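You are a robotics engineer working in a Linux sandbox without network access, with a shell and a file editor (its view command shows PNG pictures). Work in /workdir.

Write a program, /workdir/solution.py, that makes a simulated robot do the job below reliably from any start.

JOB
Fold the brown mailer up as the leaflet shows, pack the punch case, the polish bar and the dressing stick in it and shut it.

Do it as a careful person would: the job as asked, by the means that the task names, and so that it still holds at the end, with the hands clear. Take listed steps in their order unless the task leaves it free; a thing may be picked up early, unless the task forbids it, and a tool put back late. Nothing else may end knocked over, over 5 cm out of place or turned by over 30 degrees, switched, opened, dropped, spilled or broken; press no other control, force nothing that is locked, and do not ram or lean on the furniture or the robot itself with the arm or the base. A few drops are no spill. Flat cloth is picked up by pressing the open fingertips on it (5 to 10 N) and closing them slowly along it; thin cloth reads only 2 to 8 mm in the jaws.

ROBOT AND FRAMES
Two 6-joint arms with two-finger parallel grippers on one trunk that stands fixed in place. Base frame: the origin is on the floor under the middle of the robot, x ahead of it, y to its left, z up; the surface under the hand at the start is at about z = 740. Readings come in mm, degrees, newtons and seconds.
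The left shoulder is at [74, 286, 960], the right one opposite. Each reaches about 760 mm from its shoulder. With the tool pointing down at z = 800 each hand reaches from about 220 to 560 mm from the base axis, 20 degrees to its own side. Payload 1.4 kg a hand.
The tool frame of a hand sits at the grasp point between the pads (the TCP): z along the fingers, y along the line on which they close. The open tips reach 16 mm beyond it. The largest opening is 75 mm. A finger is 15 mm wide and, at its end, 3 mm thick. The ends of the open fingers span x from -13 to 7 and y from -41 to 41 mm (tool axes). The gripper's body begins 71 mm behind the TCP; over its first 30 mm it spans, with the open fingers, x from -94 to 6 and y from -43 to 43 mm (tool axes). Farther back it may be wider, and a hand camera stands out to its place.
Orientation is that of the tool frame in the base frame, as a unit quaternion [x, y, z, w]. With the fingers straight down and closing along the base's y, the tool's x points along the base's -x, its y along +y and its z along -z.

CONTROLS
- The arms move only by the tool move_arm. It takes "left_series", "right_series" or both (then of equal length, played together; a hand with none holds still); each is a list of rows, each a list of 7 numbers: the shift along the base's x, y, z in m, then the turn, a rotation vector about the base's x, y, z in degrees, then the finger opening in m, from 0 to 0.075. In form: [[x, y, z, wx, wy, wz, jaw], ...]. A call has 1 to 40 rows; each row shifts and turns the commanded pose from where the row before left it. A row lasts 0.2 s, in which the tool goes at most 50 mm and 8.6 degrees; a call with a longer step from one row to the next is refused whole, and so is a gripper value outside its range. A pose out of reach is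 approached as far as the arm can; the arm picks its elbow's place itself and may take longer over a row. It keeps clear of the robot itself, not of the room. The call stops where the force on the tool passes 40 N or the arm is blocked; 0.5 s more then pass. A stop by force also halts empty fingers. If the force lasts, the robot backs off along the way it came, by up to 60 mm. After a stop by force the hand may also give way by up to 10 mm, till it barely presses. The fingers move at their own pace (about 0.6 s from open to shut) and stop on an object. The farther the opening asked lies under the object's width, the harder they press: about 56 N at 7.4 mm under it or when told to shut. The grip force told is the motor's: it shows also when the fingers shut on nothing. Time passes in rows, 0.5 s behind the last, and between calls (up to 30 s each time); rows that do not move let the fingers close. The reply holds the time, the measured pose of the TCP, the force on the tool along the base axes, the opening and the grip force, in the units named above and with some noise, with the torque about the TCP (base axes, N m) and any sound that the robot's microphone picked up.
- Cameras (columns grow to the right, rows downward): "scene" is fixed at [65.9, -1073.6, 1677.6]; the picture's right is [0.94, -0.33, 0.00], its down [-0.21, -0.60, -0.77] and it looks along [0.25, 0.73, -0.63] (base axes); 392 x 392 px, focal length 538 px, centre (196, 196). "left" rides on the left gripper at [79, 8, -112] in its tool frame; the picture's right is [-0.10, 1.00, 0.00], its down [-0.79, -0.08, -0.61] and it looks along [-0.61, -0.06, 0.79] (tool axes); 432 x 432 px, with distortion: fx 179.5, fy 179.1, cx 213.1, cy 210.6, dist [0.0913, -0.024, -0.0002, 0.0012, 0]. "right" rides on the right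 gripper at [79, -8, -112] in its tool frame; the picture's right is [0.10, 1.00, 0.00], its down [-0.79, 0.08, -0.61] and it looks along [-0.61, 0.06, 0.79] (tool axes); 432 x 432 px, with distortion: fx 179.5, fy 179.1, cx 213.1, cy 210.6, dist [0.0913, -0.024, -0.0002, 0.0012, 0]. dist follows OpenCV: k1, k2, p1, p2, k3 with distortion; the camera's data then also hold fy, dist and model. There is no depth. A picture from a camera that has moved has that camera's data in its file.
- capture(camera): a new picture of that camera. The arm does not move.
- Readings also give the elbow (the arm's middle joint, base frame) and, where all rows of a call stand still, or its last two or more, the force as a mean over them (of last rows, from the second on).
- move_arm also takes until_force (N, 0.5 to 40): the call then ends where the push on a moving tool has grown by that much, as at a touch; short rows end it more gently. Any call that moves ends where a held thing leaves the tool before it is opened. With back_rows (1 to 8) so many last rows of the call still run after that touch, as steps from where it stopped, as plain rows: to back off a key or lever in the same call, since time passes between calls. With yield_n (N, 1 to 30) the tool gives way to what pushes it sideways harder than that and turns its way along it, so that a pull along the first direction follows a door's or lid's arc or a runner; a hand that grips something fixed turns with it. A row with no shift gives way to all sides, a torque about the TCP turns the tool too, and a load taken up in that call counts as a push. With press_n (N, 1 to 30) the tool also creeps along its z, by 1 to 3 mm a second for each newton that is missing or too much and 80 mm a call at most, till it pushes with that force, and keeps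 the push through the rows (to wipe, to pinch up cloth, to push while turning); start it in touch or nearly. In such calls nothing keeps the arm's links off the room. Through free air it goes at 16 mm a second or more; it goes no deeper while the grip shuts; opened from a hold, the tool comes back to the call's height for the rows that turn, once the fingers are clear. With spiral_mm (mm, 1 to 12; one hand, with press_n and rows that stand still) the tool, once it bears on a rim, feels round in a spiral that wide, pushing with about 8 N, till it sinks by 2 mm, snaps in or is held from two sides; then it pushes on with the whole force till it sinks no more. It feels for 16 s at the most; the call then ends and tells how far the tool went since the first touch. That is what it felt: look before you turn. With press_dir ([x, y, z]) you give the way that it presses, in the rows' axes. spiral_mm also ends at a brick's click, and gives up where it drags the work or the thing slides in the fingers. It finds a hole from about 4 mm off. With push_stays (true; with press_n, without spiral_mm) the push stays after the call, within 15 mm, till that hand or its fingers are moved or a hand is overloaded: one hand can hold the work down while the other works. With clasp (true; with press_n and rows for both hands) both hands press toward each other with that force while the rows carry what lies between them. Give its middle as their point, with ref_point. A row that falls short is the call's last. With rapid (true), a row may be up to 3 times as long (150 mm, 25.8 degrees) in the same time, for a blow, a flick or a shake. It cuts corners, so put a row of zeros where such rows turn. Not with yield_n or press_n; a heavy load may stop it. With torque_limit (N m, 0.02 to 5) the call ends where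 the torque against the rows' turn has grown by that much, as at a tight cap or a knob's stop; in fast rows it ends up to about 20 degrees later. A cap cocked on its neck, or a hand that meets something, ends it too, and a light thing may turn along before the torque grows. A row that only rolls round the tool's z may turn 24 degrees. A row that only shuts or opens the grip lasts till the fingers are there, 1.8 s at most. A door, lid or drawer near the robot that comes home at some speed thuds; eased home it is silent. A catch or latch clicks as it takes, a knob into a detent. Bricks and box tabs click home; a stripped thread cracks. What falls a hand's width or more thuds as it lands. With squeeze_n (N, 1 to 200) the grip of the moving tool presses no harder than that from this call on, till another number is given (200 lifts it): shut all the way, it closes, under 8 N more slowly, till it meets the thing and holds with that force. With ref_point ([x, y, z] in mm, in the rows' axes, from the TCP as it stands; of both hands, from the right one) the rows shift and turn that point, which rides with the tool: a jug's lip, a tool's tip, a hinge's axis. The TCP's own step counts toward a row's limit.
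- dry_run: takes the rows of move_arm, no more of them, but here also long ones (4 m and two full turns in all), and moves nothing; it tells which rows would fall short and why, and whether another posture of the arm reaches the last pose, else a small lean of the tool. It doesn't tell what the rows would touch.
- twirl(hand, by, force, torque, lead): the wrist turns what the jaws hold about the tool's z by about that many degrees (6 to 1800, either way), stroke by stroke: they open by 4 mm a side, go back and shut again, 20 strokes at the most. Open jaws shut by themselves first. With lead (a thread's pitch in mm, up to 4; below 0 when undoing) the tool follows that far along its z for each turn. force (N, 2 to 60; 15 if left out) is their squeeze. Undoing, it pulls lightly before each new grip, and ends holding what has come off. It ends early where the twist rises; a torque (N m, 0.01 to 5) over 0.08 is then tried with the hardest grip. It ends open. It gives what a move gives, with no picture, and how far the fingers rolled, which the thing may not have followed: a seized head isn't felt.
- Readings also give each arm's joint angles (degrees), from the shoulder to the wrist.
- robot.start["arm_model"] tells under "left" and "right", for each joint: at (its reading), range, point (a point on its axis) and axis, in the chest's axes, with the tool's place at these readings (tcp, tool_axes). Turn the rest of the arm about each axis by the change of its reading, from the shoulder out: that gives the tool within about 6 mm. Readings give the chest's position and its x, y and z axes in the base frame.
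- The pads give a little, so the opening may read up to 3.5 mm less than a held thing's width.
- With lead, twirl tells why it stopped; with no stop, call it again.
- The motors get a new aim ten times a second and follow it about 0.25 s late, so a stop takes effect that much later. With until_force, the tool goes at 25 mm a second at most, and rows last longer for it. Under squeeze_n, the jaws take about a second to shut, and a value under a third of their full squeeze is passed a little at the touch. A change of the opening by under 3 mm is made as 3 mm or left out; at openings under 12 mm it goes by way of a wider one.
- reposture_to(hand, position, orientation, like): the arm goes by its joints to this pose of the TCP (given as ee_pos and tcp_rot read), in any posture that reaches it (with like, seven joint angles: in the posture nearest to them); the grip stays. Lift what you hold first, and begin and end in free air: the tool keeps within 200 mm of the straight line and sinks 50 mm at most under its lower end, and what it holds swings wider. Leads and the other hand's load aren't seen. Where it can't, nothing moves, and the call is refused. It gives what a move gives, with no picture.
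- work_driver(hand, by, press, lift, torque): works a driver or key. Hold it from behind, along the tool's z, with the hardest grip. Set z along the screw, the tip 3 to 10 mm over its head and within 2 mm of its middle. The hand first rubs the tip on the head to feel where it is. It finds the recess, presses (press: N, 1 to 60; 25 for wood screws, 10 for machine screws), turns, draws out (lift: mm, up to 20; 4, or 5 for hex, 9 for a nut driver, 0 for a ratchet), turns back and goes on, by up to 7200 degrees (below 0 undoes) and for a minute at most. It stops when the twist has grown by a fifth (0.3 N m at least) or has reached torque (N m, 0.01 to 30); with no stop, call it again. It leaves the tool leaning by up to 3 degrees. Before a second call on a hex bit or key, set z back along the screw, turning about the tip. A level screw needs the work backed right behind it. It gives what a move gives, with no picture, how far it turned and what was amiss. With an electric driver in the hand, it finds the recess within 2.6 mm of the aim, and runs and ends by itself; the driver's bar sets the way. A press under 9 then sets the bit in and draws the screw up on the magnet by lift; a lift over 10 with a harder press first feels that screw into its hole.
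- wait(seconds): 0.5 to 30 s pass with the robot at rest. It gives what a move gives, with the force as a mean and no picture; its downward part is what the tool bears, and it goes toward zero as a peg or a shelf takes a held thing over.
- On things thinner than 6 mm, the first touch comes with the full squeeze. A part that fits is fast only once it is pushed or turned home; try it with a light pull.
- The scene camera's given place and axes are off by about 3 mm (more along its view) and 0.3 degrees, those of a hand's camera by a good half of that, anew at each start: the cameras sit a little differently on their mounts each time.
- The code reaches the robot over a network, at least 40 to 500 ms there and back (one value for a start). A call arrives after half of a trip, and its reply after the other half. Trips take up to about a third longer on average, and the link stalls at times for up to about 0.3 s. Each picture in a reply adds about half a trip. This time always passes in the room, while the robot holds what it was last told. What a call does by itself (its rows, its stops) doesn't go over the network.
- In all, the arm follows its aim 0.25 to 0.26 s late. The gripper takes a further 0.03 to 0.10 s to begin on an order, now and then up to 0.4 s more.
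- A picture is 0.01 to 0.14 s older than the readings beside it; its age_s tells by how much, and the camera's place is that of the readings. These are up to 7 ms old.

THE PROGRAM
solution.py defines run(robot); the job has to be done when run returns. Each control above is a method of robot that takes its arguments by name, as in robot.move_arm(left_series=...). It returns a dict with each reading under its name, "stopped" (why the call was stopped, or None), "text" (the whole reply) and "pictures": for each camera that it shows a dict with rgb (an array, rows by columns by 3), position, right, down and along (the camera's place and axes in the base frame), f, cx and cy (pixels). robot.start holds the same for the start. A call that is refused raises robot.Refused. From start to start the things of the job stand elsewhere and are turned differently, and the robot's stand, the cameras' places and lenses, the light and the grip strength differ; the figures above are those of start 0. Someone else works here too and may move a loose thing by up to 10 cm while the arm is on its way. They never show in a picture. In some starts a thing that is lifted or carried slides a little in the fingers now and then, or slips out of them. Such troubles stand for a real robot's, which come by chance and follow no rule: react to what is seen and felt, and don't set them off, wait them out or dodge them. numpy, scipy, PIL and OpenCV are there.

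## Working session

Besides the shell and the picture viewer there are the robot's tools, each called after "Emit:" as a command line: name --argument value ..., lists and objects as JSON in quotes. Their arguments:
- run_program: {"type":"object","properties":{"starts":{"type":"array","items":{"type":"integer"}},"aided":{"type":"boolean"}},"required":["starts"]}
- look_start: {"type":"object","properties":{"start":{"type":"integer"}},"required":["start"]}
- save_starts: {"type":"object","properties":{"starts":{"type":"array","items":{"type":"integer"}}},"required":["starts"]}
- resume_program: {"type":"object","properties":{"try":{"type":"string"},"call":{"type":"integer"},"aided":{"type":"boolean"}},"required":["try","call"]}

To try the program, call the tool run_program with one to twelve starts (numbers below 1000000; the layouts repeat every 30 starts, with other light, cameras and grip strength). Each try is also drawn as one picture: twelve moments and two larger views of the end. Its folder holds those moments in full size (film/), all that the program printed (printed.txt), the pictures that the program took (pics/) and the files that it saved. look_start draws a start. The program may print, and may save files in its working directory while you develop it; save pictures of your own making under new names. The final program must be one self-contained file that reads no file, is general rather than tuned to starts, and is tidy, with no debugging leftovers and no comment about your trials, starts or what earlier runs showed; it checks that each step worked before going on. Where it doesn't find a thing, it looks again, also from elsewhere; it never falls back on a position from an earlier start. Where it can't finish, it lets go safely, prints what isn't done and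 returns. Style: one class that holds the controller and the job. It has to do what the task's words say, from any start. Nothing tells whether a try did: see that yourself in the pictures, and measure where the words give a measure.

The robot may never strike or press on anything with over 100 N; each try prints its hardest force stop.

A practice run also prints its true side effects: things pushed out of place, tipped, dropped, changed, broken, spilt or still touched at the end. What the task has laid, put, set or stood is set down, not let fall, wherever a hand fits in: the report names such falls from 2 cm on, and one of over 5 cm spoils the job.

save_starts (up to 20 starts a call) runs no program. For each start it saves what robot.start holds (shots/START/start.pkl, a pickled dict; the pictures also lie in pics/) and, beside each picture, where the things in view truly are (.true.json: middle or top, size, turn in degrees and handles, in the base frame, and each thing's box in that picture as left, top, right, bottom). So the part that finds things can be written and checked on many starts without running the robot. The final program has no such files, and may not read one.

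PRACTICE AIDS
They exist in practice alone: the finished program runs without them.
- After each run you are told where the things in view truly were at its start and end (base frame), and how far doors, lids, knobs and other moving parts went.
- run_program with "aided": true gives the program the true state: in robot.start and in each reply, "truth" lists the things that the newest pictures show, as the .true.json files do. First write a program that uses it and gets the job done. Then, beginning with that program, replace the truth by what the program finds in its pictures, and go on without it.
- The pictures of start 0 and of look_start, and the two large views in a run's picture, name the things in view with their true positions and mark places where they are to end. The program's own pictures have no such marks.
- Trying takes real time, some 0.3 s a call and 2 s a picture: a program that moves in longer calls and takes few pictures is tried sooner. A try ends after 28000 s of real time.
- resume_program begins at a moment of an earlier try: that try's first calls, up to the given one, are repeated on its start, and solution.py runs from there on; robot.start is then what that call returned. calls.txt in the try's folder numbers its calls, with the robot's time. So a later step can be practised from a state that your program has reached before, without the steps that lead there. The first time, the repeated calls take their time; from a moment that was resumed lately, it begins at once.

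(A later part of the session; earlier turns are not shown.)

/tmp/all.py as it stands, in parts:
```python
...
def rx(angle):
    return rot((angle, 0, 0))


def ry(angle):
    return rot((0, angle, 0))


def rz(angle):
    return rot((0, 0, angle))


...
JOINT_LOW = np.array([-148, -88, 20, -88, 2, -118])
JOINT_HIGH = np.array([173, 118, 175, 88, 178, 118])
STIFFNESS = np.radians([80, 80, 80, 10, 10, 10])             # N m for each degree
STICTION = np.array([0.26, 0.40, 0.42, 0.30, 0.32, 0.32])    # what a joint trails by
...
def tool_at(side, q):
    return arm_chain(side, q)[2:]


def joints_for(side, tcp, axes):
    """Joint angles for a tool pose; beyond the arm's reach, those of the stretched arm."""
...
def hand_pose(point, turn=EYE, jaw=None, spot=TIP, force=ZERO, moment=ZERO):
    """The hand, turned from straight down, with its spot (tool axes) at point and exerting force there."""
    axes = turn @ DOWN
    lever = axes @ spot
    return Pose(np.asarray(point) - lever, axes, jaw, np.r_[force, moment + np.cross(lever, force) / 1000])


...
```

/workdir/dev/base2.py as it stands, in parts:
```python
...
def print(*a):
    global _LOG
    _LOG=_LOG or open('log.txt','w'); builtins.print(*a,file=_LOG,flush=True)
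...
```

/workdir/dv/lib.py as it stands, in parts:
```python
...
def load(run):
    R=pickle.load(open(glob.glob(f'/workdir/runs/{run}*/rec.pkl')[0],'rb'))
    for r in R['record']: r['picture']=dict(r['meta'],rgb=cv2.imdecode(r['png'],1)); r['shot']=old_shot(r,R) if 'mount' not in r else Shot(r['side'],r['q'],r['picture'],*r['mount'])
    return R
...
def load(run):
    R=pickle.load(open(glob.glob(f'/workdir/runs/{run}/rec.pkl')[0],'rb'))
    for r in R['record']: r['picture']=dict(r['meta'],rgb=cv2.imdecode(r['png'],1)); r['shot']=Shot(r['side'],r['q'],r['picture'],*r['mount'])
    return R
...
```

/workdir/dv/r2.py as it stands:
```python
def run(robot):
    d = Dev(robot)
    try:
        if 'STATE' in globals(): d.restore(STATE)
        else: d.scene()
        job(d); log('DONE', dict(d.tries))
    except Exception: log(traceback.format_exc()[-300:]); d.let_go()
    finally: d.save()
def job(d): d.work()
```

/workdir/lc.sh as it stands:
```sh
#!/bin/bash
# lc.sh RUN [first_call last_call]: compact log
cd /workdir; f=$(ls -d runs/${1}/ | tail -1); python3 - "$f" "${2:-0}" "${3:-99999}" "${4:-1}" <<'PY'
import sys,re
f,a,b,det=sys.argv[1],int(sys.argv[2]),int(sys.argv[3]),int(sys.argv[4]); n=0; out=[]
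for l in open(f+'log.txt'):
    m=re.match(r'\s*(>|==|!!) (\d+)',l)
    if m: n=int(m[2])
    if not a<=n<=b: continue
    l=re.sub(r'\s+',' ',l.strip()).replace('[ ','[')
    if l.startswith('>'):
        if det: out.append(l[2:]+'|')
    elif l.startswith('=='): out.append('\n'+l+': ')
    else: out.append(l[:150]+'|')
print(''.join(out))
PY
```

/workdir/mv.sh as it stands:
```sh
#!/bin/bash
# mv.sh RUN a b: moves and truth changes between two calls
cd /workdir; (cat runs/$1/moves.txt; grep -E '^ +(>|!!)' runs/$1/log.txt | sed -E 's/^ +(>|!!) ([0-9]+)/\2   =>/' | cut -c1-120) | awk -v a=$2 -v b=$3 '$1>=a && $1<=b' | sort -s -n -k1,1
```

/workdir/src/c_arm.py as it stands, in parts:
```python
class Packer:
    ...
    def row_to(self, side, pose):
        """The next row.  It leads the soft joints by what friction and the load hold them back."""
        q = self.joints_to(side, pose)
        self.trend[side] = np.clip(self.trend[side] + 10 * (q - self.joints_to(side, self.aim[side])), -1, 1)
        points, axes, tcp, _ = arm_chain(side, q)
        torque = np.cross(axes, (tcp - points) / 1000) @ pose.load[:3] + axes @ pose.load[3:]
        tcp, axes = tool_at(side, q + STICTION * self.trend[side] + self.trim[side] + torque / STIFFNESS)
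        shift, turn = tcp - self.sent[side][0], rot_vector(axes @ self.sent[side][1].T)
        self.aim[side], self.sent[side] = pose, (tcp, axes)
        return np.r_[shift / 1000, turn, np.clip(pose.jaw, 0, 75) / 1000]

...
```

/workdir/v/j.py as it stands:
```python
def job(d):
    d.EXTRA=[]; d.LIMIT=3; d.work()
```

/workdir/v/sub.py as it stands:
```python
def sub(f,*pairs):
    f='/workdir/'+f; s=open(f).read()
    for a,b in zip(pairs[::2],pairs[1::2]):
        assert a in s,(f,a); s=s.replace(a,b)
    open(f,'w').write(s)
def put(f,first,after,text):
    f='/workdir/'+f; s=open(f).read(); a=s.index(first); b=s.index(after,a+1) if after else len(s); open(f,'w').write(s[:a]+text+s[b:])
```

```bash
cd /workdir && ./lc.sh 081_start2 128 200 | cut -c1-900; ./mv.sh 081_start7 150 175 | grep -v settle | cut -c1-150 | tail -22
```

```text
128 front=85 m=[378 33 -23]|look [380. 25. -23.7] off truth [0.9 -0.6 -0.5] moved [8. -4.5 -1.2]|
== 132 t=212 take the blank to where I raise the back wall: 136 m=[355 53 -5]|look [352.9 47.7 -5.3] off truth [-0.3 0.1 -0. ] moved [-2.1 2.7 -1.3]|
== 146 t=234 raise the back wall: 154 back=9|155 back=61 lbaea=-7|158 back=56 rbaea=4|159 lbaea=-5|160 lbaea=-1|161 back=149 lbaea=-26 rbaea=-36 rwi=-36 m=[343 56 -7]|162 back=85 lbaea=-11 rbaea=-2 rwi=-13 m=[352 56 -7]|163 back=80 rbaea=-10|look [353. 50.6 -7.5] off truth [0.7 0.9 -0.3] moved [0. 2.9 -2.2]|
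== 168 t=282 take the blank to where I fold the left ears in: 169 front=81|171 front=84 back=77 m=[353 53 -11]|172 m=[386 11 -6]|!! 172 ['left hand out of reach, approached as far as the arm can: row 6 (row 6: joint 6 at its end (1 is at the should']|!! 174 ['left hand out of reach, approached as far as the arm can: row 1 (row 1: joint 6 at its end (1 is at the should']|175 front=48 back=68 m=[329 109 -88] tilt=10|176 tilt=10|177 tilt=10|178 rou=4 tilt=10|look [335.8 98. -93.7] off truth [6.4 -4.8 -4.5] moved [-54.2 98. -93.7]|
== 178 t=299 take the blank to where I raise the front wall: 179 front=51 m=[451 104 -124] tilt=30|!! 179 ["right hand out of reach, approached as far as the arm can: row 11 (row 11: the arm would meet the robot's body"]|180 front=62 m=[442 102 -127] tilt=21|!! 180 ["right hand out of reach, approached as far as the arm can: row 1 (row 1: the arm would meet the robot's body; "]|181 front=76 m=[438 99 -129] tilt=8|!! 181 ['left hand out of reach, approached as far as the arm can: row 1 (row 1: joint 4 at its end (1 is at the should', "right hand out of reach, ap|182 front=83 m=[433 106 -130]|!! 182 ["right hand out of reach, approached as far as the arm can: row 1 (row 1: the arm would meet the robot's body; "]|183 m=[407 125 -131]|!! 183 ["right hand out of reach, approached as far as the arm can: row 1 (row 1: the arm would meet the robot's body; "]|184 rou=0 m=[403 129 -131]|!! 184 ["r
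== 191 t=320 take the blank to where I fold the left ears in: 195 back=75 m=[377 21 -7]|!! 195 ['left hand out of reach, approached as far as the arm can: row 22 (row 22: joint 6 at its end (1 is at the shou']|!! 197 ['left hand out of reach, approached as far as the arm can: row 1 (row 1: joint 6 at its end (1 is at the should']|198 front=49 back=67 rou=4 m=[353 110 -87] tilt=11|199 tilt=11|200 tilt=11|
156 hold_down:845 l at[36 -5 2] e[-4.2 6.7 -8.3] r[2 1 0] F[0 0 21] j0
159 raise_front:961 r at[-93 -68 2] e[2. 0.5 -1.6] r[0 -1 0] F[-7 0 2] j75
160 raise_front:962 r at[-53 -68 60] e[-11.1 0.6 -0.9] r[0 3 0] F[-7 1 1] j28
160   => front=74
161 raise_front:963 r at[-4 -68 44] e[6.2 -0.3 -1. ] r[0 -1 0] F[-10 0 3] j28
161   => front=136 lfrea=-3 rfrea=-3
162 raise_front:964 r at[-3 -68 43] e[2. -0.1 -2.7] r[0 0 0] F[2 0 5] j28
163 raise_front:965 l at[36 -5 117] e[0.8 1.2 -3.3] r[0 0 0] F[0 1 -2] j0
164 raise_front:966 r at[6 -68 31] e[-7.4 -1.3 -1.2] r[0 2 0] F[-4 0 18] j28
164   => front=145 lfrea=-17 rfrea=-17
165 raise_front:967 r at[-12 -68 51] e[-9.1 -0.8 -12.9] r[0 3 0] F[4 0 0] j28
165   => front=120 lfrea=-6 rfrea=-6
166 raise_front:968 r at[-58 -68 131] e[-1.3 -1.1 -3.8] r[0 0 0] F[0 1 -1] j28
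166   => front=84 m=[417 -45  22]
167 withdraw:744 l at[53 225 190] e[-1.8 -1.1 -1.3] r[0 0 0] F[1 0 0] j0 r at[-90 -127 190] e[-0.2 0.6 -1.2] r[0 0 0] F[0 0 0] j0
171 carry_to:920 r at[-72 -40 121] e[0.4 -0.6 -1.7] r[0 0 0] F[0 -1 2] j50
172 carry_to:921 r at[-64 -40 46] e[-1. 0.4 -2. ] r[0 0 0] F[1 0 2] j50
173 grip:725 r at[-64 -40 46] e[-0.7 -0.4 -3.6] r[0 0 0] F[0 1 1] j2
174 carry_to:925 r at[-61 -40 46] e[7.9 -1.2 0.1] r[0 -1 2] F[2 0 -2] j2
174   => m=[364 -54   5]
174   => ['right hand out of reach, approached as far as the arm can: row 7 (row 7: joint 6 at its end (1 is at the shou
175 grip:725 r at[-53 -41 47] e[-0.5 0.1 0.1] r[0 0 0] F[2 1 -1] j30
```

```bash
cd /workdir && python3 - <<'EOF'
exec(open('/workdir/v/sub.py').read())
sub('src/c_arm.py','''        tcp, axes = tool_at(side, q + STICTION * self.trend[side] + self.trim[side] + torque / STIFFNESS)
''','''        lead = STICTION * self.trend[side] + self.trim[side] + torque / STIFFNESS
        tcp, axes = tool_at(side, np.clip(q + lead, JOINT_LOW, JOINT_HIGH))
''')
EOF
python3 -c "
import pickle
s=pickle.load(open('shots/0/start.pkl','rb'))
for j in s['arm_model']['left']['joints']: print(j['range'])
"; for a in "2 1 125" "7 -1 280"; do python3 dv/mock.py $a ; echo; done; ./mk.sh src/*.py dv/dev.py dv/r2.py v/j.py
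```

```text
raise_front:971 hands=5
raise_front:972 hands=5
roll_side:1102/press_tabs:1124 r rack/r.top=5 l rack/l.top=5
roll_side:1102/press_tabs:1127 r rack/r.outer=4 r rack/r.top=2 r rack/r.inner=3 l rack/l.outer=4 l rack/l.top=2 l rack/l.inner=3
roll_side:1102/press_tabs:1130 r rack/r.outer=4 r rack/r.top=2 r rack/r.inner=3 l rack/l.outer=4 l rack/l.top=2 l rack/l.inner=3
roll_side:1102/press_tabs:1131 r rack/r.outer=4 r rack/r.top=2 r rack/r.inner=3 l rack/l.outer=4 l rack/l.top=2 l rack/l.inner=3
hold_bottom:856/hold_down:850 r rack/r.inner=6
crease_side:1108/pinch:879 l arm/l.wing=3
roll_side:1087/crease_side:1109 l arm/l.wing=3
roll_side:1087/crease_side:1110 l arm/l.wing=5
roll_side:1096 r rack/r.inner=6
fold_wing:1171 l rack/l.wing=2 r rack/r.wing=2
shut_lid:1226 r rack/tuck=0
{'slide the punch case': 2, 'slide the dressing stick': 1, 'take the blank to where I crease the front wall': 1, 'crease the front wall': 1, 'raise the front wall': 1, 'take the blank to where I raise the back wall': 1, 'raise the back wall': 1, 'take the blank to where I fold the left ears in': 1, 'fold the left ears in': 1, 'fold the right ears in': 1, 'roll the right wall in': 1, 'roll the left wall in': 1, 'pack the punch case': 1, 'pack the polish bar': 1, 'pack the dressing stick': 1, 'bend the left wing': 1, 'bend the right wing': 1, 'bend the tuck flap': 1, 'shut the lid': 1} 265 2038

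raise_front:971 hands=5
raise_front:972 hands=5
raise_back:1010 l joint=5
raise_back:1011 l joint=5
roll_side:1102/press_tabs:1124 r rack/r.top=5 l rack/l.top=5
roll_side:1102/press_tabs:1127 r rack/r.outer=4 r rack/r.top=2 r rack/r.inner=3 l rack/l.outer=4 l rack/l.top=2 l rack/l.inner=3
roll_side:1102/press_tabs:1130 r rack/r.outer=4 r rack/r.top=2 r rack/r.inner=3 l rack/l.outer=4 l rack/l.top=2 l rack/l.inner=3
roll_side:1102/press_tabs:1131 r rack/r.outer=4 r rack/r.top=2 r rack/r.inner=3 l rack/l.outer=4 l rack/l.top=2 l rack/l.inner=3
hold_bottom:856/hold_down:850 r rack/r.inner=6
crease_side:1108/pinch:879 l arm/l.wing=3
roll_side:1087/crease_side:1109 l arm/l.wing=3
roll_side:1087/crease_side:1110 l arm/l.wing=5
roll_side:1096 r rack/r.inner=6
fold_wing:1171 l rack/l.wing=2 r rack/r.wing=2
shut_lid:1226 r rack/tuck=0
{'slide the polish bar': 1, 'slide the punch case': 2, 'slide the dressing stick': 3, 'take the blank to where I crease the front wall': 1, 'crease the front wall': 1, 'raise the front wall': 1, 'take the blank to where I raise the back wall': 1, 'raise the back wall': 1, 'take the blank to where I fold the left ears in': 1, 'fold the left ears in': 1, 'fold the right ears in': 1, 'roll the right wall in': 1, 'roll the left wall in': 1, 'pack the punch case': 1, 'pack the polish bar': 1, 'pack the dressing stick': 1, 'bend the left wing': 1, 'bend the right wing': 1, 'bend the tuck flap': 1, 'shut the lid': 1} 293 2191
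Traceback (most recent call last):
  File "<string>", line 4, in <module>
    for j in s['arm_model']['left']['joints']: print(j['range'])
             ~~~~~~~~~~~~~~~~~~~~~~^^^^^^^^^^
KeyError: 'joints'
```

Emit:
run_program --starts '[2,7,20]' --aided true

```text
start 2: the program ran to its end; ended at 608 s after 359 calls; force stops 1, the hardest at 40 N; side effects: none; picture: runs/082_start2/film.png
truly, at the start (base frame, mm): brown mailer middle [352.0, -17.0, 741.0], turned -116.0 degrees; punch case middle [459.0, 291.0, 748.0], turned 7.0 degrees; brown mailer inside top [356.0, -19.0, 743.0], turned -116.0 degrees; polish bar middle [301.0, -379.0, 748.0], turned 70.0 degrees; dressing stick middle [567.0, -321.0, 748.0], turned -73.0 degrees; brown mailer front wall middle [266.0, 24.0, 741.0], turned to -0.0 degrees (shut 90.0, open 0.0); brown mailer right back ear middle [384.0, -167.0, 741.0], turned to 0.0 degrees (shut 90.0, open 0.0); brown mailer right wall top middle [276.0, -175.0, 741.0], turned to 0.0 degrees (shut 90.0, open 0.0); brown mailer right outer wall middle [293.0, -139.0, 741.0], turned to -0.0 degrees (shut 90.0, open 0.0); brown mailer right inner wall middle [259.0, -210.0, 741.0], turned to 0.0 degrees (shut 90.0, open 0.0); brown mailer left front ear middle [320.0, 133.0, 741.0], turned to -0.0 degrees (shut 90.0, open 0.0); brown mailer right lid wing middle [473.0, -202.0, 741.0], turned to 0.0 degrees (shut 90.0, open 0.0); brown mailer right front ear middle [214.0, -86.0, 741.0], turned to -0.0 degrees (shut 90.0, open 0.0); brown mailer left outer wall middle [410.0, 105.0, 741.0], turned to -0.0 degrees (shut 90.0, open 0.0); brown mailer back wall middle [438.0, -58.0, 741.0], turned to -0.0 degrees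 (shut 90.0, open 0.0); brown mailer left wall top middle [428.0, 141.0, 741.0], turned to 0.0 degrees (shut 90.0, open 0.0)
truly, at the end (base frame, mm): brown mailer middle [232.0, -221.0, 795.0], turned -90.0 degrees; punch case middle [290.0, 355.0, 748.0], turned 20.0 degrees; polish bar middle [301.0, -379.0, 748.0], turned 70.0 degrees; dressing stick middle [539.0, -322.0, 748.0], turned -73.0 degrees; brown mailer front wall middle [234.0, -221.0, 871.0], turned to 77.3 degrees (shut 90.0, open 0.0); brown mailer left front ear middle [250.0, -122.0, 849.0], turned to 80.4 degrees (shut 90.0, open 0.0); brown mailer right front ear middle [249.0, -320.0, 850.0], turned to 81.5 degrees (shut 90.0, open 0.0); brown mailer right inner wall middle [301.0, -344.0, 830.0], turned to 68.1 degrees (shut 90.0, open 0.0); brown mailer left back ear middle [293.0, -122.0, 768.0], turned to 79.8 degrees (shut 90.0, open 0.0); brown mailer lid middle [388.0, -222.0, 742.0], turned to 0.4 degrees (shut 90.0, open 0.0); brown mailer back wall middle [294.0, -222.0, 742.0], turned to 63.7 degrees (shut 90.0, open 0.0); brown mailer left lid wing middle [388.0, -108.0, 742.0], turned to 0.1 degrees (shut 90.0, open 0.0); brown mailer left outer wall middle [232.0, -86.0, 795.0], turned to 0.7 degrees (shut 90.0, open 0.0); brown mailer right back ear middle [293.0, -321.0, 769.0], turned to 80.0 degrees (shut 90.0, open 0.0); brown mailer tuck flap middle [478.0, -222.0, 742.0], turned to 0.4 degrees (shut 90.0, open 0.0); brown mailer right outer wall middle [254.0, -346.0, 807.0], turned to 43.9 degrees (shut 90.0, open 0.0)
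truly, parts that move: brown mailer front wall turns from 90 (shut) to 0 (open) degrees: -0 at the start, -0 to 146.6 on the way, 77.3 at the end; brown mailer right back ear turns from 90 (shut) to 0 (open) degrees: 0 at the start, -32.2 to 154.3 on the way, 80 at the end; brown mailer right wall top turns from 90 (shut) to 0 (open) degrees: 0 at the start, -1.6 to 66 on the way, 33.9 at the end; brown mailer right outer wall turns from 90 (shut) to 0 (open) degrees: -0 at the start, -0.5 to 91 on the way, 43.9 at the end; brown mailer right inner wall turns from 90 (shut) to 0 (open) degrees: 0 at the start, 0 to 124.1 on the way, 68.1 at the end; brown mailer left front ear turns from 90 (shut) to 0 (open) degrees: -0 at the start, -20.8 to 161.5 on the way, 80.4 at the end; brown mailer right lid wing turns from 90 (shut) to 0 (open) degrees: 0 at the start, 0 to 0.2 on the way, 0.2 at the end; brown mailer right front ear turns from 90 (shut) to 0 (open) degrees: -0 at the start, -20.8 to 165.3 on the way, 81.5 at the end
While I raise the front wall: the arm was stopped: stopped in row 3 (left hand): the force on the tool passed its limit at 40 N (the readings are from after the stop); the commanded pose is now the measured one
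While I take the blank to where I roll the right wall in: the arm was stopped: stopped in row 13 (left hand): the arm was blocked (arm near the robot's body); the commanded pose is now the measured one

start 7: the program ran to its end; ended at 846 s after 445 calls; force stops 1, the hardest at 41 N; side effects: none; picture: runs/082_start7/film.png
truly, at the start (base frame, mm): brown mailer middle [411.0, -13.0, 741.0], turned -62.0 degrees; punch case middle [592.0, 372.0, 748.0], turned -73.0 degrees; brown mailer inside top [414.0, -12.0, 743.0], turned -62.0 degrees; polish bar middle [364.0, -326.0, 748.0], turned 78.0 degrees; dressing stick middle [617.0, -187.0, 748.0], turned -50.0 degrees; brown mailer left outer wall middle [348.0, 106.0, 741.0], turned to -0.0 degrees (shut 90.0, open 0.0); brown mailer left wall top middle [329.0, 141.0, 741.0], turned to 0.0 degrees (shut 90.0, open 0.0); brown mailer left inner wall middle [311.0, 176.0, 741.0], turned to 0.0 degrees (shut 90.0, open 0.0); brown mailer left front ear middle [271.0, 50.0, 741.0], turned to -0.0 degrees (shut 90.0, open 0.0); brown mailer left back ear middle [437.0, 138.0, 741.0], turned to 0.0 degrees (shut 90.0, open 0.0); brown mailer right front ear middle [384.0, -165.0, 741.0], turned to -0.0 degrees (shut 90.0, open 0.0); brown mailer front wall middle [327.0, -58.0, 741.0], turned to -0.0 degrees (shut 90.0, open 0.0); brown mailer back wall middle [495.0, 31.0, 741.0], turned to -0.0 degrees (shut 90.0, open 0.0); brown mailer left lid wing middle [525.0, 176.0, 741.0], turned to 0.0 degrees (shut 90.0, open 0.0); brown mailer right wall top middle [493.0, -168.0, 741.0], turned to 0.0 degrees (shut 90.0, open 0.0); brown mailer right outer wall middle [474.0, -133.0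, 741.0], turned to -0.0 degrees (shut 90.0, open 0.0)
truly, at the end (base frame, mm): brown mailer middle [375.0, 9.0, 742.0], turned -90.0 degrees; punch case middle [543.0, 350.0, 748.0], turned -74.0 degrees; brown mailer inside top [379.0, 9.0, 743.0], turned -90.0 degrees; polish bar middle [371.0, -396.0, 748.0], turned 79.0 degrees; dressing stick middle [537.0, -354.0, 748.0], turned -61.0 degrees; brown mailer right wall top middle [374.0, -140.0, 798.0], turned to 36.9 degrees (shut 90.0, open 0.0); brown mailer right inner wall middle [374.0, -109.0, 818.0], turned to 69.1 degrees (shut 90.0, open 0.0); brown mailer left lid wing middle [496.0, 123.0, 856.0], turned to -7.6 degrees (shut 90.0, open 0.0); brown mailer left back ear middle [426.0, 109.0, 785.0], turned to 78.8 degrees (shut 90.0, open 0.0); brown mailer right lid wing middle [491.0, -106.0, 858.0], turned to 1.1 degrees (shut 90.0, open 0.0); brown mailer left front ear middle [339.0, 107.0, 779.0], turned to 83.9 degrees (shut 90.0, open 0.0); brown mailer right outer wall middle [374.0, -115.0, 768.0], turned to 46.0 degrees (shut 90.0, open 0.0); brown mailer right front ear middle [339.0, -87.0, 779.0], turned to 87.3 degrees (shut 90.0, open 0.0); brown mailer left wall top middle [375.0, 184.0, 742.0], turned to 0.5 degrees (shut 90.0, open 0.0); brown mailer left inner wall middle [375.0, 223.0, 742.0], turned to 0.6 degrees (shut 90.0, open 0.0); brown mailer right back ear middle [426.0, -90.0, 785.0], turned to 80.4 degrees (shut 90.0, open 0.0)
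truly, parts that move: brown mailer left outer wall turns from 90 (shut) to 0 (open) degrees: -0 at the start, -0.1 to 0.6 on the way, 0 at the end; brown mailer left wall top turns from 90 (shut) to 0 (open) degrees: 0 at the start, -0.1 to 0.8 on the way, 0.5 at the end; brown mailer left inner wall turns from 90 (shut) to 0 (open) degrees: 0 at the start, 0 to 0.9 on the way, 0.6 at the end; brown mailer left front ear turns from 90 (shut) to 0 (open) degrees: -0 at the start, -21.7 to 161.3 on the way, 83.9 at the end; brown mailer left back ear turns from 90 (shut) to 0 (open) degrees: 0 at the start, -36.7 to 151.7 on the way, 78.8 at the end; brown mailer right front ear turns from 90 (shut) to 0 (open) degrees: -0 at the start, -21.7 to 164.9 on the way, 87.3 at the end; brown mailer front wall turns from 90 (shut) to 0 (open) degrees: -0 at the start, -0 to 146.9 on the way, 85 at the end; brown mailer back wall turns from 90 (shut) to 0 (open) degrees: -0 at the start, -0.1 to 148.7 on the way, 63.4 at the end
While I roll the right wall in: the arm was stopped: stopped in row 3 (right hand): the force on the tool passed its limit at 41 N (the readings are from after the stop); the commanded pose is now the measured one
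While I roll the right wall in: the arm was stopped: stopped in row 3 (right hand): the arm was blocked; the commanded pose is now the measured one

start 20: the program ran to its end; ended at 831 s after 509 calls; force stops 2, the hardest at 40 N; side effects: none; picture: runs/082_start20/film.png
truly, at the start (base frame, mm): brown mailer middle [243.0, -102.0, 741.0], turned -86.0 degrees; punch case middle [418.0, 185.0, 748.0], turned -93.0 degrees; brown mailer inside top [247.0, -102.0, 743.0], turned -86.0 degrees; polish bar middle [504.0, -272.0, 748.0], turned -170.0 degrees; dressing stick middle [561.0, -359.0, 748.0], turned -176.0 degrees; brown mailer left outer wall middle [235.0, 33.0, 741.0], turned to -0.0 degrees (shut 90.0, open 0.0); brown mailer left back ear middle [330.0, 25.0, 741.0], turned to 0.0 degrees (shut 90.0, open 0.0); brown mailer left wall top middle [232.0, 72.0, 741.0], turned to 0.0 degrees (shut 90.0, open 0.0); brown mailer left inner wall middle [230.0, 111.0, 741.0], turned to 0.0 degrees (shut 90.0, open 0.0); brown mailer back wall middle [339.0, -96.0, 741.0], turned to -0.0 degrees (shut 90.0, open 0.0); brown mailer left front ear middle [142.0, 13.0, 741.0], turned to -0.0 degrees (shut 90.0, open 0.0); brown mailer left lid wing middle [425.0, 24.0, 741.0], turned to 0.0 degrees (shut 90.0, open 0.0); brown mailer front wall middle [148.0, -108.0, 741.0], turned to -0.0 degrees (shut 90.0, open 0.0); brown mailer right wall top middle [254.0, -277.0, 741.0], turned to 0.0 degrees (shut 90.0, open 0.0); brown mailer right inner wall middle [257.0, -316.0, 741.0], turned to 0.0 degrees (shut 90.0, open 0.0); brown mailer lid middle [432.0, -90.0, 741.0], turned to -0.0 degrees (shut 90.0, open 0.0)
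truly, at the end (base frame, mm): brown mailer middle [482.0, -186.0, 797.0], turned 158.0 degrees; punch case middle [513.0, 260.0, 748.0], turned -79.0 degrees; brown mailer inside top [481.0, -189.0, 793.0], turned 158.0 degrees; polish bar middle [272.0, -454.0, 748.0], turned -174.0 degrees; dressing stick middle [685.0, -318.0, 748.0], turned 170.0 degrees; brown mailer right front ear middle [383.0, -170.0, 857.0], turned to 84.9 degrees (shut 90.0, open 0.0); brown mailer right inner wall middle [344.0, -212.0, 826.0], turned to 66.8 degrees (shut 90.0, open 0.0); brown mailer front wall middle [480.0, -190.0, 877.0], turned to 66.5 degrees (shut 90.0, open 0.0); brown mailer right wall top middle [325.0, -181.0, 818.0], turned to 31.2 degrees (shut 90.0, open 0.0); brown mailer right outer wall middle [359.0, -164.0, 806.0], turned to 48.4 degrees (shut 90.0, open 0.0); brown mailer right back ear middle [369.0, -201.0, 768.0], turned to 80.6 degrees (shut 90.0, open 0.0); brown mailer left front ear middle [570.0, -244.0, 859.0], turned to 70.5 degrees (shut 90.0, open 0.0); brown mailer right lid wing middle [319.0, -285.0, 745.0], turned to 1.2 degrees (shut 90.0, open 0.0); brown mailer back wall middle [460.0, -241.0, 743.0], turned to 69.7 degrees (shut 90.0, open 0.0); brown mailer lid middle [425.0, -328.0, 745.0], turned to -0.3 degrees (shut 90.0, open 0.0); brown mailer left back ear middle [554.0, -276.0, 769.0], turned to 77.8 degrees (shut 90.0, open 0.0)
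truly, parts that move: brown mailer left outer wall turns from 90 (shut) to 0 (open) degrees: -0 at the start, -7.4 to 11 on the way, 2.6 at the end; brown mailer left back ear turns from 90 (shut) to 0 (open) degrees: 0 at the start, -35.5 to 152.2 on the way, 77.8 at the end; brown mailer left wall top turns from 90 (shut) to 0 (open) degrees: 0 at the start, -4 to 6.3 on the way, 1.2 at the end; brown mailer left inner wall turns from 90 (shut) to 0 (open) degrees: 0 at the start, -3.5 to 5.7 on the way, 1 at the end; brown mailer back wall turns from 90 (shut) to 0 (open) degrees: -0 at the start, -0.2 to 148.1 on the way, 69.7 at the end; brown mailer left front ear turns from 90 (shut) to 0 (open) degrees: -0 at the start, -20.3 to 164.2 on the way, 70.5 at the end; brown mailer left lid wing turns from 90 (shut) to 0 (open) degrees: 0 at the start, -24.2 to 1.9 on the way, -6 at the end; brown mailer front wall turns from 90 (shut) to 0 (open) degrees: -0 at the start, -0 to 146.4 on the way, 66.5 at the end
While I raise the front wall: the arm was stopped: stopped in row 3 (left hand): the force on the tool passed its limit at 40 N (the readings are from after the stop); the commanded pose is now the measured one
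While I take the blank to where I raise the front wall: the arm was stopped: stopped in row 7 (left hand): the arm was blocked (hand on something outside); the commanded pose is now the measured one
While I take the blank to where I raise the front wall: the arm was stopped: stopped in row 7 (right hand): the force on the tool passed its limit at 40 N (the readings are from after the stop); the commanded pose is now the measured one
```

```bash
cd /workdir && ./lc.sh 082_start2 100 300 | sed -E 's/look \[[^]]*\] off truth \[[^]]*\] //' | cut -c1-700
```

```text
== 100 t=153 crease the front wall: 108 front=9|109 front=32|110 front=8|moved [-1.2 0.7 0.1]|
== 115 t=179 raise the front wall: 127 front=5|!! 128 ['stopped in row 3 (left hand): the force on the tool passed its limit at 40 N (the readings are from after the ']|130 front=8|moved [-0.3 -2.5 -0.1]|
== 136 t=210 raise the front wall: 149 front=71|150 front=137 lfrea=-4 rfrea=-4|151 lfrea=-8 rfrea=-8|152 front=140|153 front=147 lfrea=-21 rfrea=-21|154 front=120 lfrea=-8 rfrea=-8|155 front=84 m=[380 30 -23]|moved [7.7 -3.8 -1. ]|
== 159 t=250 take the blank to where I raise the back wall: 163 front=87 m=[354 51 -3]|165 front=84|moved [-2.8 -0.5 0.4]|
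== 170 t=269 raise the back wall: 177 back=9|178 back=62 lbaea=-6|181 lbaea=-4 rbaea=8|182 back=58 m=[356 49 0]|184 back=149 lbaea=-27 rbaea=-32 m=[341 55 -5]|185 back=85 rbaea=-5 m=[364 58 -10]|186 back=79|188 lbaea=-11|moved [13.7 6.6 -7. ]|
== 191 t=317 take the blank to where I fold the left ears in: 195 front=88 m=[389 7 1]|197 back=76|198 front=84|moved [-0.5 -0.7 0.3]|
== 203 t=336 fold the left ears in: 213 back=74 lbaea=134|214 back=71 lbaea=155|215 lbaea=81|218 front=80 lfrea=141|219 lfrea=162|220 lfrea=85|moved [-0.7 0.4 0.2]|
== 227 t=388 fold the right ears in: 233 rbaea=138|234 rbaea=154|235 rbaea=81|238 rfrea=142|239 rfrea=165|240 rfrea=86|moved [0.3 -0.3 -0.2]|
== 246 t=434 stand the back wall up: 249 rbaea=90|250 back=85|251 back=81|252 rbaea=81|moved [-1.1 3.1 -1.2]|
== 257 t=452 stand the front wall up: 260 rfrea=90|261 front=88|262 front=84|263 rfrea=86|moved [-0.8 -0.4 0.5]|
== 268 t=468 roll the right wall in: 283 rin=9|284 rin=31|285 rin=8|289 back=76 rfrea=89 rbaea=88 rou=87 rto=4 rin=5 m=[388 11 0]|291 rfrea=97 rbaea=99 rou=91 rto=64 rin=39|294 rfrea=90 rbaea=93 rto=51 rin=90|295 rbaea=90 rto=45 rin=104 m=[389 15 1]|!! 295 ['stopped in row 3 (right hand): the held thing left the tool; the commanded pose is now the measured one']|296 rin=112|297 rto=53 rin=124|!! 297 ['stopped in row 6 (right hand): the held thing left the tool; the commanded pose is now the measured one']|299 back=80 rto=50 rin=121|
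```

```bash
cd /workdir && ./lc.sh 082_start7 215 400 | sed -E 's/look \[[^]]*\] off truth \[[^]]*\] //' | cut -c1-600 | head -9; ./lc.sh 082_start20 215 420 | sed -E 's/look \[[^]]*\] off truth \[[^]]*\] //' | cut -c1-500 | tail -8
```

```text
215 front=85|216 m=[392 -11 -1]|218 back=76|moved [0.5 0.6 -0.1]|
== 223 t=402 fold the left ears in: 232 back=73 lbaea=136|233 lbaea=152|234 lbaea=80|237 front=80 lfrea=140|238 lfrea=161|239 lfrea=86|moved [-0.9 0.4 0.2]|
== 245 t=456 fold the right ears in: 251 rbaea=134|252 back=69 rbaea=152|253 rbaea=80|256 rfrea=142|257 rfrea=165|258 rfrea=88|moved [0.6 -0.5 -0.1]|
== 264 t=506 stand the back wall up: 267 rbaea=90|268 back=85 m=[394 -7 -2]|269 back=81|270 rbaea=80|moved [0.2 2.1 -1.2]|
== 275 t=526 stand the front wall up: 279 front=88 rfrea=90|280 front=84|281 rfrea=88|moved [-1.2 -0.3 0.4]|
== 286 t=546 roll the right wall in: 299 rin=8|300 rin=31|301 rin=8|313 back=78 rbaea=86|314 m=[394 -7 0]|315 front=87 back=81|316 back=85|321 back=80 rfrea=80 rbaea=80|moved [-0.9 -1.5 2.6]|
== 326 t=623 stand the back wall up: 329 rbaea=90|330 back=88|331 back=84|332 back=80 rbaea=80|moved [-0.4 1.9 -0.8]|
== 337 t=643 roll the right wall in: 343 front=82 back=77 rfrea=90 rbaea=88 rou=86 rto=4 rin=5 m=[394 -3 -1]|345 rfrea=98 rbaea=100 rou=91 rto=65 rin=31|347 rfrea=94|348 rfrea=89 rbaea=91 rto=55 rin=86|349 rto=49 rin=109 m=[394 3 0]|350 rto=55 rin=124|!! 350 ['stopped in row 6 (right hand): the held thing left the tool; the commanded pose is now the measured one']|352 back=80|353 rto=58|355 rin=120|!! 357 ['stopped in row 3 (right hand): the force on the tool passed its limit at 41 N (the readings are from after the']|358 rto=53 rin=110 m=[396 -1 0]|359 m=[342 -17 -6] tilt=11|360 rto=59 rin=12
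== 363 t=693 stand the back wall up: 364 front=92 back=91 rou=52 rto=30 rin=62 m=[241 -101 6] tilt=90|365 front=87 rou=46 rin=55 m=[236 -98 3] tilt=92|366 rou=49 rto=19 rin=34 m=[232 -72 -4] tilt=92|367 tilt=91|368 tilt=91|369 rwi=4 rou=45 rto=24 rin=40 m=[230 -80 -5] tilt=91|370 back=85 rfrea=87 rwi=1 rou=37 rto=27 rin=52 m=[232 -69 -11] tilt=81|!! 370 ["right hand out of reach, approached as far as the arm can: row 2 (row 2: the arm would meet the robot's body; "]|371 back=70 rou=43 rto=33 rin=63 m=[360 -89 -43] tilt=124|372 tilt=124|373 tilt=124|374 tilt=124|moved [43.1 39. -48.7]|
== 263 t=418 fold the left ears in: 271 back=72 lbaea=133|272 back=70 lbaea=152|273 lbaea=79|276 front=79 lfrea=144|277 lfrea=164|278 lfrea=86|moved [-0.7 -0.2 0.1]|
== 284 t=466 fold the right ears in: 294 rbaea=135|295 rbaea=157|296 rbaea=82|299 rfrea=142|300 rfrea=163|301 rfrea=86|moved [0.5 -0.1 -0.1]|
== 307 t=515 stand the back wall up: 310 rbaea=89|311 back=85|312 back=81 m=[397 3 -3]|313 rbaea=82|moved [4. 4.5 -2.8]|
== 318 t=532 stand the front wall up: 321 rfrea=90|322 front=88|323 front=84 back=78|324 rfrea=86|moved [0.4 -0.6 0.8]|
== 329 t=549 roll the right wall in: 344 rin=9|345 rin=30|346 rin=8|351 rin=11|358 m=[395 3 0]|359 front=81|360 front=85 rfrea=80 rbaea=77|361 front=88 rfrea=77 rbaea=73|362 m=[395 5 2]|363 back=81|366 rfrea=72|367 front=85|moved [-3.9 3. 5. ]|
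== 371 t=619 stand the back wall up: 374 rbaea=88 m=[397 9 1]|375 back=88|376 back=83 m=[396 10 -1]|377 back=79 rbaea=82|moved [2.5 4.7 -3.8]|
== 382 t=636 roll the right wall in: 392 front=78 rfrea=87 rbaea=86 rou=80 rto=8 rin=20|393 rou=83 rin=17|394 rfrea=103 rbaea=103 rou=93 rto=62 rin=36|397 rfrea=97 rbaea=96 rto=50 rin=88|398 rfrea=89 rbaea=89 rou=89 rto=45 rin=110 m=[397 16 0]|399 rin=116|400 rto=51 rin=125|401 rto=45 rin=118 m=[402 18 0]|403 rin=122|404 rto=49|405 rto=52 rin=118|406 front=81 rto=56|408 rto=52 rin=109 m=[402 10 -1]|409 m=[342 -6 -7] tilt=13|410 rto=58 rin=122 m=[345 -109 5] tilt=46|411 tilt=46|412 tilt=46|413 ti
== 413 t=686 stand the back wall up: 414 back=73 rfrea=86 rou=56 rto=35 rin=76 m=[246 -112 17] tilt=69|415 back=76 rou=53 m=[251 -111 16] tilt=76|416 tilt=76|417 tilt=76|418 tilt=76|419 tilt=76|420 back=73 rin=73 m=[221 -105 7] tilt=71|
```

```bash
cd /workdir && cat dev/e40.py | head -40; grep -n "def roll" -A48 dev/ops3.py | cut -c1-220 | tail -52; grep -hE "rou|rto|rin|click" runs/061*/log.txt | cut -c1-200 | head -24
```

```text
def run(robot):
    d=Dev(robot,c=(391,3),yaw=-1); track(d,d.angles()); d.A={'fw':84,'bw':82,'lfe':85,'rfe':85,'lbe':85,'rbe':85}
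    for s in (-1,1):
        free=inside_holder(d,-s,N=10,x=-12,y=38)
        def off(): free(); d.travel(**{HAND[-s]:park(-s)})
        roll(d,s,off)
        click(d,s); d.travel(**{HAND[s]:park(s)}); track(d,d.angles())
42:def roll(d,s,free,X=8,lb=33,seq2=([(30,25,44),(55,28,46),(75,30,48)],[(90,35,51),(95,48,54)],[(95,60,56),(95,72,58)],[(92,84,58),(90,90,58)]),crease=True):
43-    h=HAND[s]; k=h[0]; go=lambda p,**kw:d.go(**{h:p},**kw)
44-    if crease:
45-        d.travel(**{h:at([-42,s*215,120],ry(-8),75)})
46-        for it in range(3):
47-            P=pinch(d,h,(-45,s*178.2),-s*90,71.1,31,10*s,roll=90*s,sq=12,fa=18,keep=True)
48-            ok=MOCK or d.last[h+'_gripper_width']>58
49-            go(P(3,31,75),hold=2,quiet=True,squeeze_n=200); go([P(15,22),P(50,0)],quiet=True); track(d,d.angles(h,'free'))
50-            if ok: break
51-    un=lambda a:np.array([0,s*np.cos(np.radians(a)),np.sin(np.radians(a))])
52-    def pt(a,b,c,r=50): return np.array([X,s*98,1.5])+73.3*un(a)+6.9*un(a+b)+r*un(a+b+c)-1.5*un(a+b+c+90)
53-    def B(p,t,j,F=(0,0,0),l=lb): f=(4*(l>12),-s*j/2,16); return at(p,rz(s*15*min(1,t/30)*(l-10)/(lb-10))@ry(-l)@rx(-s*t),j,f,[(np.array(F),f)])
54-    M=0.1
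55-    go([B([X,s*270,60],50,0,l=10),B([X,s*262,8],50,0,l=10)],quiet=True); go(B([X,s*238,5],50,0,l=10),v=8,quiet=True)
56-    seq=[(3,2,18),(15,5,20),(30,7,22),(45,8,22),(65,8,22),(80,8,22)]
57-    go([B(pt(*q,r=r)-4*un(sum(q)+90),50,0,un(sum(q)+90)*M/0.12,l) for q,r,l in zip(seq,np.linspace(55,44,6),np.linspace(10,lb,6))],v=12,quiet=True); d.A.update({k+'ow':80,k+'wt':8,k+'iw':22}); d.angles(h,'up')
58-    def pin(b,c,r,a=88,zA=35):
59-        p=pt(a,b,c,r); dw=abs(p[1]-s*101); dz=np.clip(p[2]-zA,0,np.sqrt(max(75**2-dw**2,0)))
60-        return B(p,np.degrees(np.arctan2(dz,dw)),np.hypot(dz,dw),un(a+b+c+90)*M/0.05*[1,0,1]+un(a+b+c)*2*[1,0,1])
61-    go(B(pt(80,8,22,44)-2*un(200),50,75,un(200)*1.2),hold=2,quiet=True)
62-    for part in seq2:
63-        d.A.update({k+'ow':88,k+'wt':part[-1][0],k+'iw':part[-1][1]})
64-        r=go([pin(*q) for q in part],n=3,squeeze_n=200); d.angles(h,part[-1])
65-        if part is seq2[0]: free()
66-    r=go((None,None,0),hold=3); d.angles(h,'sq')
67-def click(d,s,X=10):
68-    h=HAND[s]; heard=[]
69-    def go(p,**kw): r=d.go(**{h:p},**kw); heard.append('click' in r['text'])
70-    P=lambda z,j=None,N=0,Ff=0:at([X,s*95,z],ry(-34),j,(-1,0,16),[([0,0,-N],(6,0,-71)),([0,0,-Ff],(-1,0,10))])
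71-    go(P(18),n=2,hold=2,squeeze_n=6,quiet=True); go(P(13,N=3,Ff=3),n=3); d.angles(h,'down')
72-    for z,N in ((10,9),(8,15),(7,20),(6,25)):
73-        done=any(heard); go(P(z,N=N,Ff=3),n=3,hold=1); d.angles(h,N)
74-        if done: break
75-    if not MOCK and not any(heard): raise RuntimeError('no click')
76-    go(P(10,N=3),n=3,quiet=True); go(P(10,30,N=3),hold=2,quiet=True,squeeze_n=200); go(back_off(d,h,100),quiet=True); track(d,d.angles(h,'free'))
77-def upright(d,s,w,th):
78-    h=HAND[s]; sx=1 if w=='b' else -1; O=np.array([sx*59,s*96,1.5]); lb=33 if w=='b' else 25
79-    def P(t,j=None,N=0,out=0):
80-        Q=ry(-sx*(t-78)); R=ry(-lb-sx*0.6*(t-78)); return at(O+Q@[-sx*25,0,47]-out*(R@DOWN)[:,2],R,j,(-1,0,16),[([0,0,-N],(-1,0,16))],M=(0,-sx*0.015*N,0))
81-    d.travel(**{h:P(th,40,out=60)}); d.go(**{h:P(th)},v=20,quiet=True); d.go(**{h:P(th,0)},hold=4,squeeze_n=12); d.angles(h,'grip')
82-    d.go(**{h:P(93,N=4)},n=6,hold=1); d.angles(h,'up'); d.go(**{h:P(87)},n=3,quiet=True); d.go(**{h:P(87,40)},hold=2,squeeze_n=200,quiet=True); d.go(**{h:P(87,out=60)},quiet=True); track(d,d.angles(h,'free')); d.A[w+'
   !! ['heard: click, click']
   !! ['heard: click, click']
```

```bash
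cd /workdir && ./mv.sh 082_start2 116 128 | grep -v settle | cut -c1-170; ./mv.sh 082_start2 286 304 | grep -v settle | cut -c1-150
```

```text
116 raise_front:957 l at[-101 68 92] e[-1.8 1.4 -2.9] r[0 0 0] F[0 0 0] j75 r at[20 -110 130] e[-0.6 0.1 -1.1] r[0 0 0] F[0 -1 1] j0
117 raise_front:958 l at[-101 68 14] e[-1.1 -0.4 -1.5] r[0 0 0] F[1 0 2] j75
118 raise_front:959 l at[-101 68 2] e[-1.9 -0.1 1.8] r[0 0 0] F[-1 -1 6] j75
119 hold_down:843 r at[36 5 117] e[-1.3 1. -0.6] r[0 0 0] F[-4 -4 0] j0
120 hold_down:844 r at[36 5 10] e[-2.1 -0.1 -1.4] r[0 0 0] F[-2 -2 4] j0
123 hold_down:846 r at[36 5 2] e[-0.3 -4.5 -6.9] r[-1 0 0] F[-3 -1 22] j0
127   => front=5
128 raise_front:962 l at[-93 68 2] e[1. 0. 0.4] r[0 0 0] F[-1 0 0] j75
128   => ['stopped in row 3 (left hand): the force on the tool passed its limit at 40 N (the readings are from after the
286 crease_side:1106 r at[-37 -218 51] e[-2. 0.6 -2.1] r[0 1 1] F[4 2 -2] j75
287 roll_side:1084 r at[9 -262 8] e[-2.9 2.4 -1.8] r[0 0 0] F[0 -1 1] j0
288 roll_side:1085 r at[9 -238 5] e[4. -8.5 -4.5] r[-1 -1 0] F[-1 -4 0] j0
289 roll_side:1087 r at[12 -102 127] e[-1.2 0.7 -0.6] r[0 0 0] F[1 -2 1] j0
289   => back=76 rfrea=89 rbaea=88 rou=87 rto=4 rin=5 m=[388  11   0]
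290 roll_side:1090 r at[21 -128 102] e[-5.7 2. -4.2] r[0 1 1] F[0 0 2] j75
291 roll_side:1091 r at[14 -76 57] e[2.5 -1.8 -0.3] r[0 0 0] F[1 -2 1] j63
291   => rfrea=97 rbaea=99 rou=91 rto=64 rin=39
292 roll_side:1092 l at[-49 45 111] e[-1.5 -0. -1. ] r[0 0 0] F[-2 1 -2] j0
293 roll_side:1093 l at[-19 188 190] e[2.8 1. -0.5] r[-1 -1 0] F[-1 -1 -3] j0
294 roll_side:1096 r at[12 -80 36] e[2.5 1.6 2.2] r[0 -1 1] F[-1 -2 5] j42
294   => rfrea=90 rbaea=93 rto=51 rin=90
295   => rbaea=90 rto=45 rin=104 m=[389  15   1]
295   => ['stopped in row 3 (right hand): the held thing left the tool; the commanded pose is now the measured one']
296 roll_side:1096 r at[12 -89 21] e[6.7 7.8 14.4] r[1 -2 0] F[-5 0 13] j26
296   => rin=112
297 roll_side:1096 r at[12 -96 20] e[8.1 7.8 16.2] r[1 -2 0] F[0 0 1] j10
297   => rto=53 rin=124
297   => ['stopped in row 6 (right hand): the held thing left the tool; the commanded pose is now the measured one']
298 grip:726 r at[20 -88 36] e[0.9 0. 0.8] r[0 0 0] F[-1 -1 1] j9
299 press_tabs:1119 r at[10 -95 18] e[11.9 8.1 17.7] r[2 -3 0] F[-3 -2 12] j14
299   => back=80 rto=50 rin=121
300 press_tabs:1120 r at[10 -95 13] e[12.1 7.7 15.5] r[1 -3 0] F[0 -1 12] j13
301 press_tabs:1123 r at[10 -95 10] e[10.3 3.7 6.4] r[0 -3 0] F[0 1 13] j13
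302 press_tabs:1123 r at[10 -95 8] e[9.4 2.3 6.7] r[0 -2 0] F[-1 0 20] j13
302   => rto=56
303 press_tabs:1123 r at[10 -95 7] e[6.5 -1.2 4.3] r[-1 -2 0] F[0 0 24] j10
303   => rto=61
304 press_tabs:1123 r at[10 -95 6] e[4.4 -2.7 1. ] r[-1 -1 0] F[-1 0 28] j9
304   => rto=65 rin=115
```

```bash
cd /workdir && cat > v/t.py <<'EOF'
exec(open('/workdir/dv/lib.py').read())
for x0 in (375,390):
 for side in (-1,):
  for tilt in (10,18):
   out=[]
   for lean in (31,35,40,45):
    jaw=74.6; spot=(7,-side*jaw/2,16); az=-90*side
    turn=rz(az)@ry(lean)@rx(side*tilt)@rz(90*side)
    p=hand_pose(np.array([x0-45,side*181,740]),turn,None,spot)
    q=joints_for(side,p.tcp,p.axes); out.append((lean,q.round().astype(int).tolist()))
   print(x0,tilt,out)
EOF
python3 v/t.py; ./mv.sh 082_start7 301 308 | cut -c1-150;  ./mv.sh 082_start20 346 353 | cut -c1-150
```

```text
375 10 [(31, [33, 36, 113, 39, 121, 32]), (35, [34, 39, 110, 44, 124, 35]), (40, [36, 43, 105, 49, 128, 39]), (45, [38, 47, 101, 56, 131, 42])]
375 18 [(31, [35, 31, 121, 29, 125, 31]), (35, [37, 34, 118, 34, 128, 33]), (40, [39, 38, 114, 40, 132, 37]), (45, [41, 42, 109, 46, 135, 40])]
390 10 [(31, [31, 38, 109, 40, 122, 31]), (35, [33, 41, 106, 44, 125, 33]), (40, [35, 44, 102, 50, 128, 37]), (45, [37, 48, 97, 56, 131, 41])]
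390 18 [(31, [34, 33, 118, 30, 125, 29]), (35, [35, 36, 115, 34, 129, 31]), (40, [37, 39, 111, 40, 132, 35]), (45, [39, 43, 106, 46, 136, 38])]
301 crease_side:1105 r at[-37 -212 23] e[1.3 -0.7 0.7] r[0 0 0] F[0 0 -2] j75
301   => rin=8
302 crease_side:1106 r at[-37 -218 51] e[1. 1.1 0.1] r[0 0 0] F[2 0 -1] j75
303 roll_side:1084 r at[9 -262 8] e[0.6 0.4 1. ] r[0 0 0] F[-1 1 2] j0
304 roll_side:1085 r at[9 -238 5] e[6.7 -10.5 -0.6] r[-1 -2 -1] F[1 -5 0] j0
305 roll_side:1087 r at[12 -102 127] e[-1.1 1.4 0.5] r[0 0 0] F[2 0 -1] j0
306 roll_side:1090 r at[21 -128 102] e[-3.8 3.9 -0.2] r[0 0 0] F[0 1 2] j75
307 roll_side:1091 r at[14 -76 57] e[-7.6 -7.5 -11.9] r[-2 1 0] F[0 -1 -1] j63
308 roll_side:1092 l at[-49 45 111] e[0.7 0. -2.6] r[1 0 0] F[1 -2 -2] j0
346 crease_side:1105 r at[-37 -212 23] e[3.4 0.6 2.5] r[0 -1 0] F[0 0 -1] j75
346   => rin=8
347 crease_side:1106 r at[-37 -218 51] e[1. 1.1 1.2] r[0 0 0] F[-1 1 -1] j75
348 roll_side:1084 r at[9 -262 8] e[1.2 0.7 0.4] r[0 0 0] F[0 0 1] j0
349 roll_side:1085 r at[9 -238 5] e[5.5 -9.1 -2.1] r[-1 -1 -1] F[1 -5 -1] j0
350 roll_side:1087 r at[12 -102 127] e[0.9 2.9 -1.2] r[0 0 0] F[0 -1 1] j0
351 roll_side:1090 r at[21 -128 102] e[-1. 3.3 -1.9] r[1 0 0] F[0 1 1] j75
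351   => rin=11
352 roll_side:1091 r at[14 -76 57] e[-6.5 -7.5 -11. ] r[-2 1 0] F[4 1 -3] j64
353 roll_side:1092 l at[-49 45 111] e[0. -0.2 -0.4] r[-1 0 0] F[1 1 -2] j0
```

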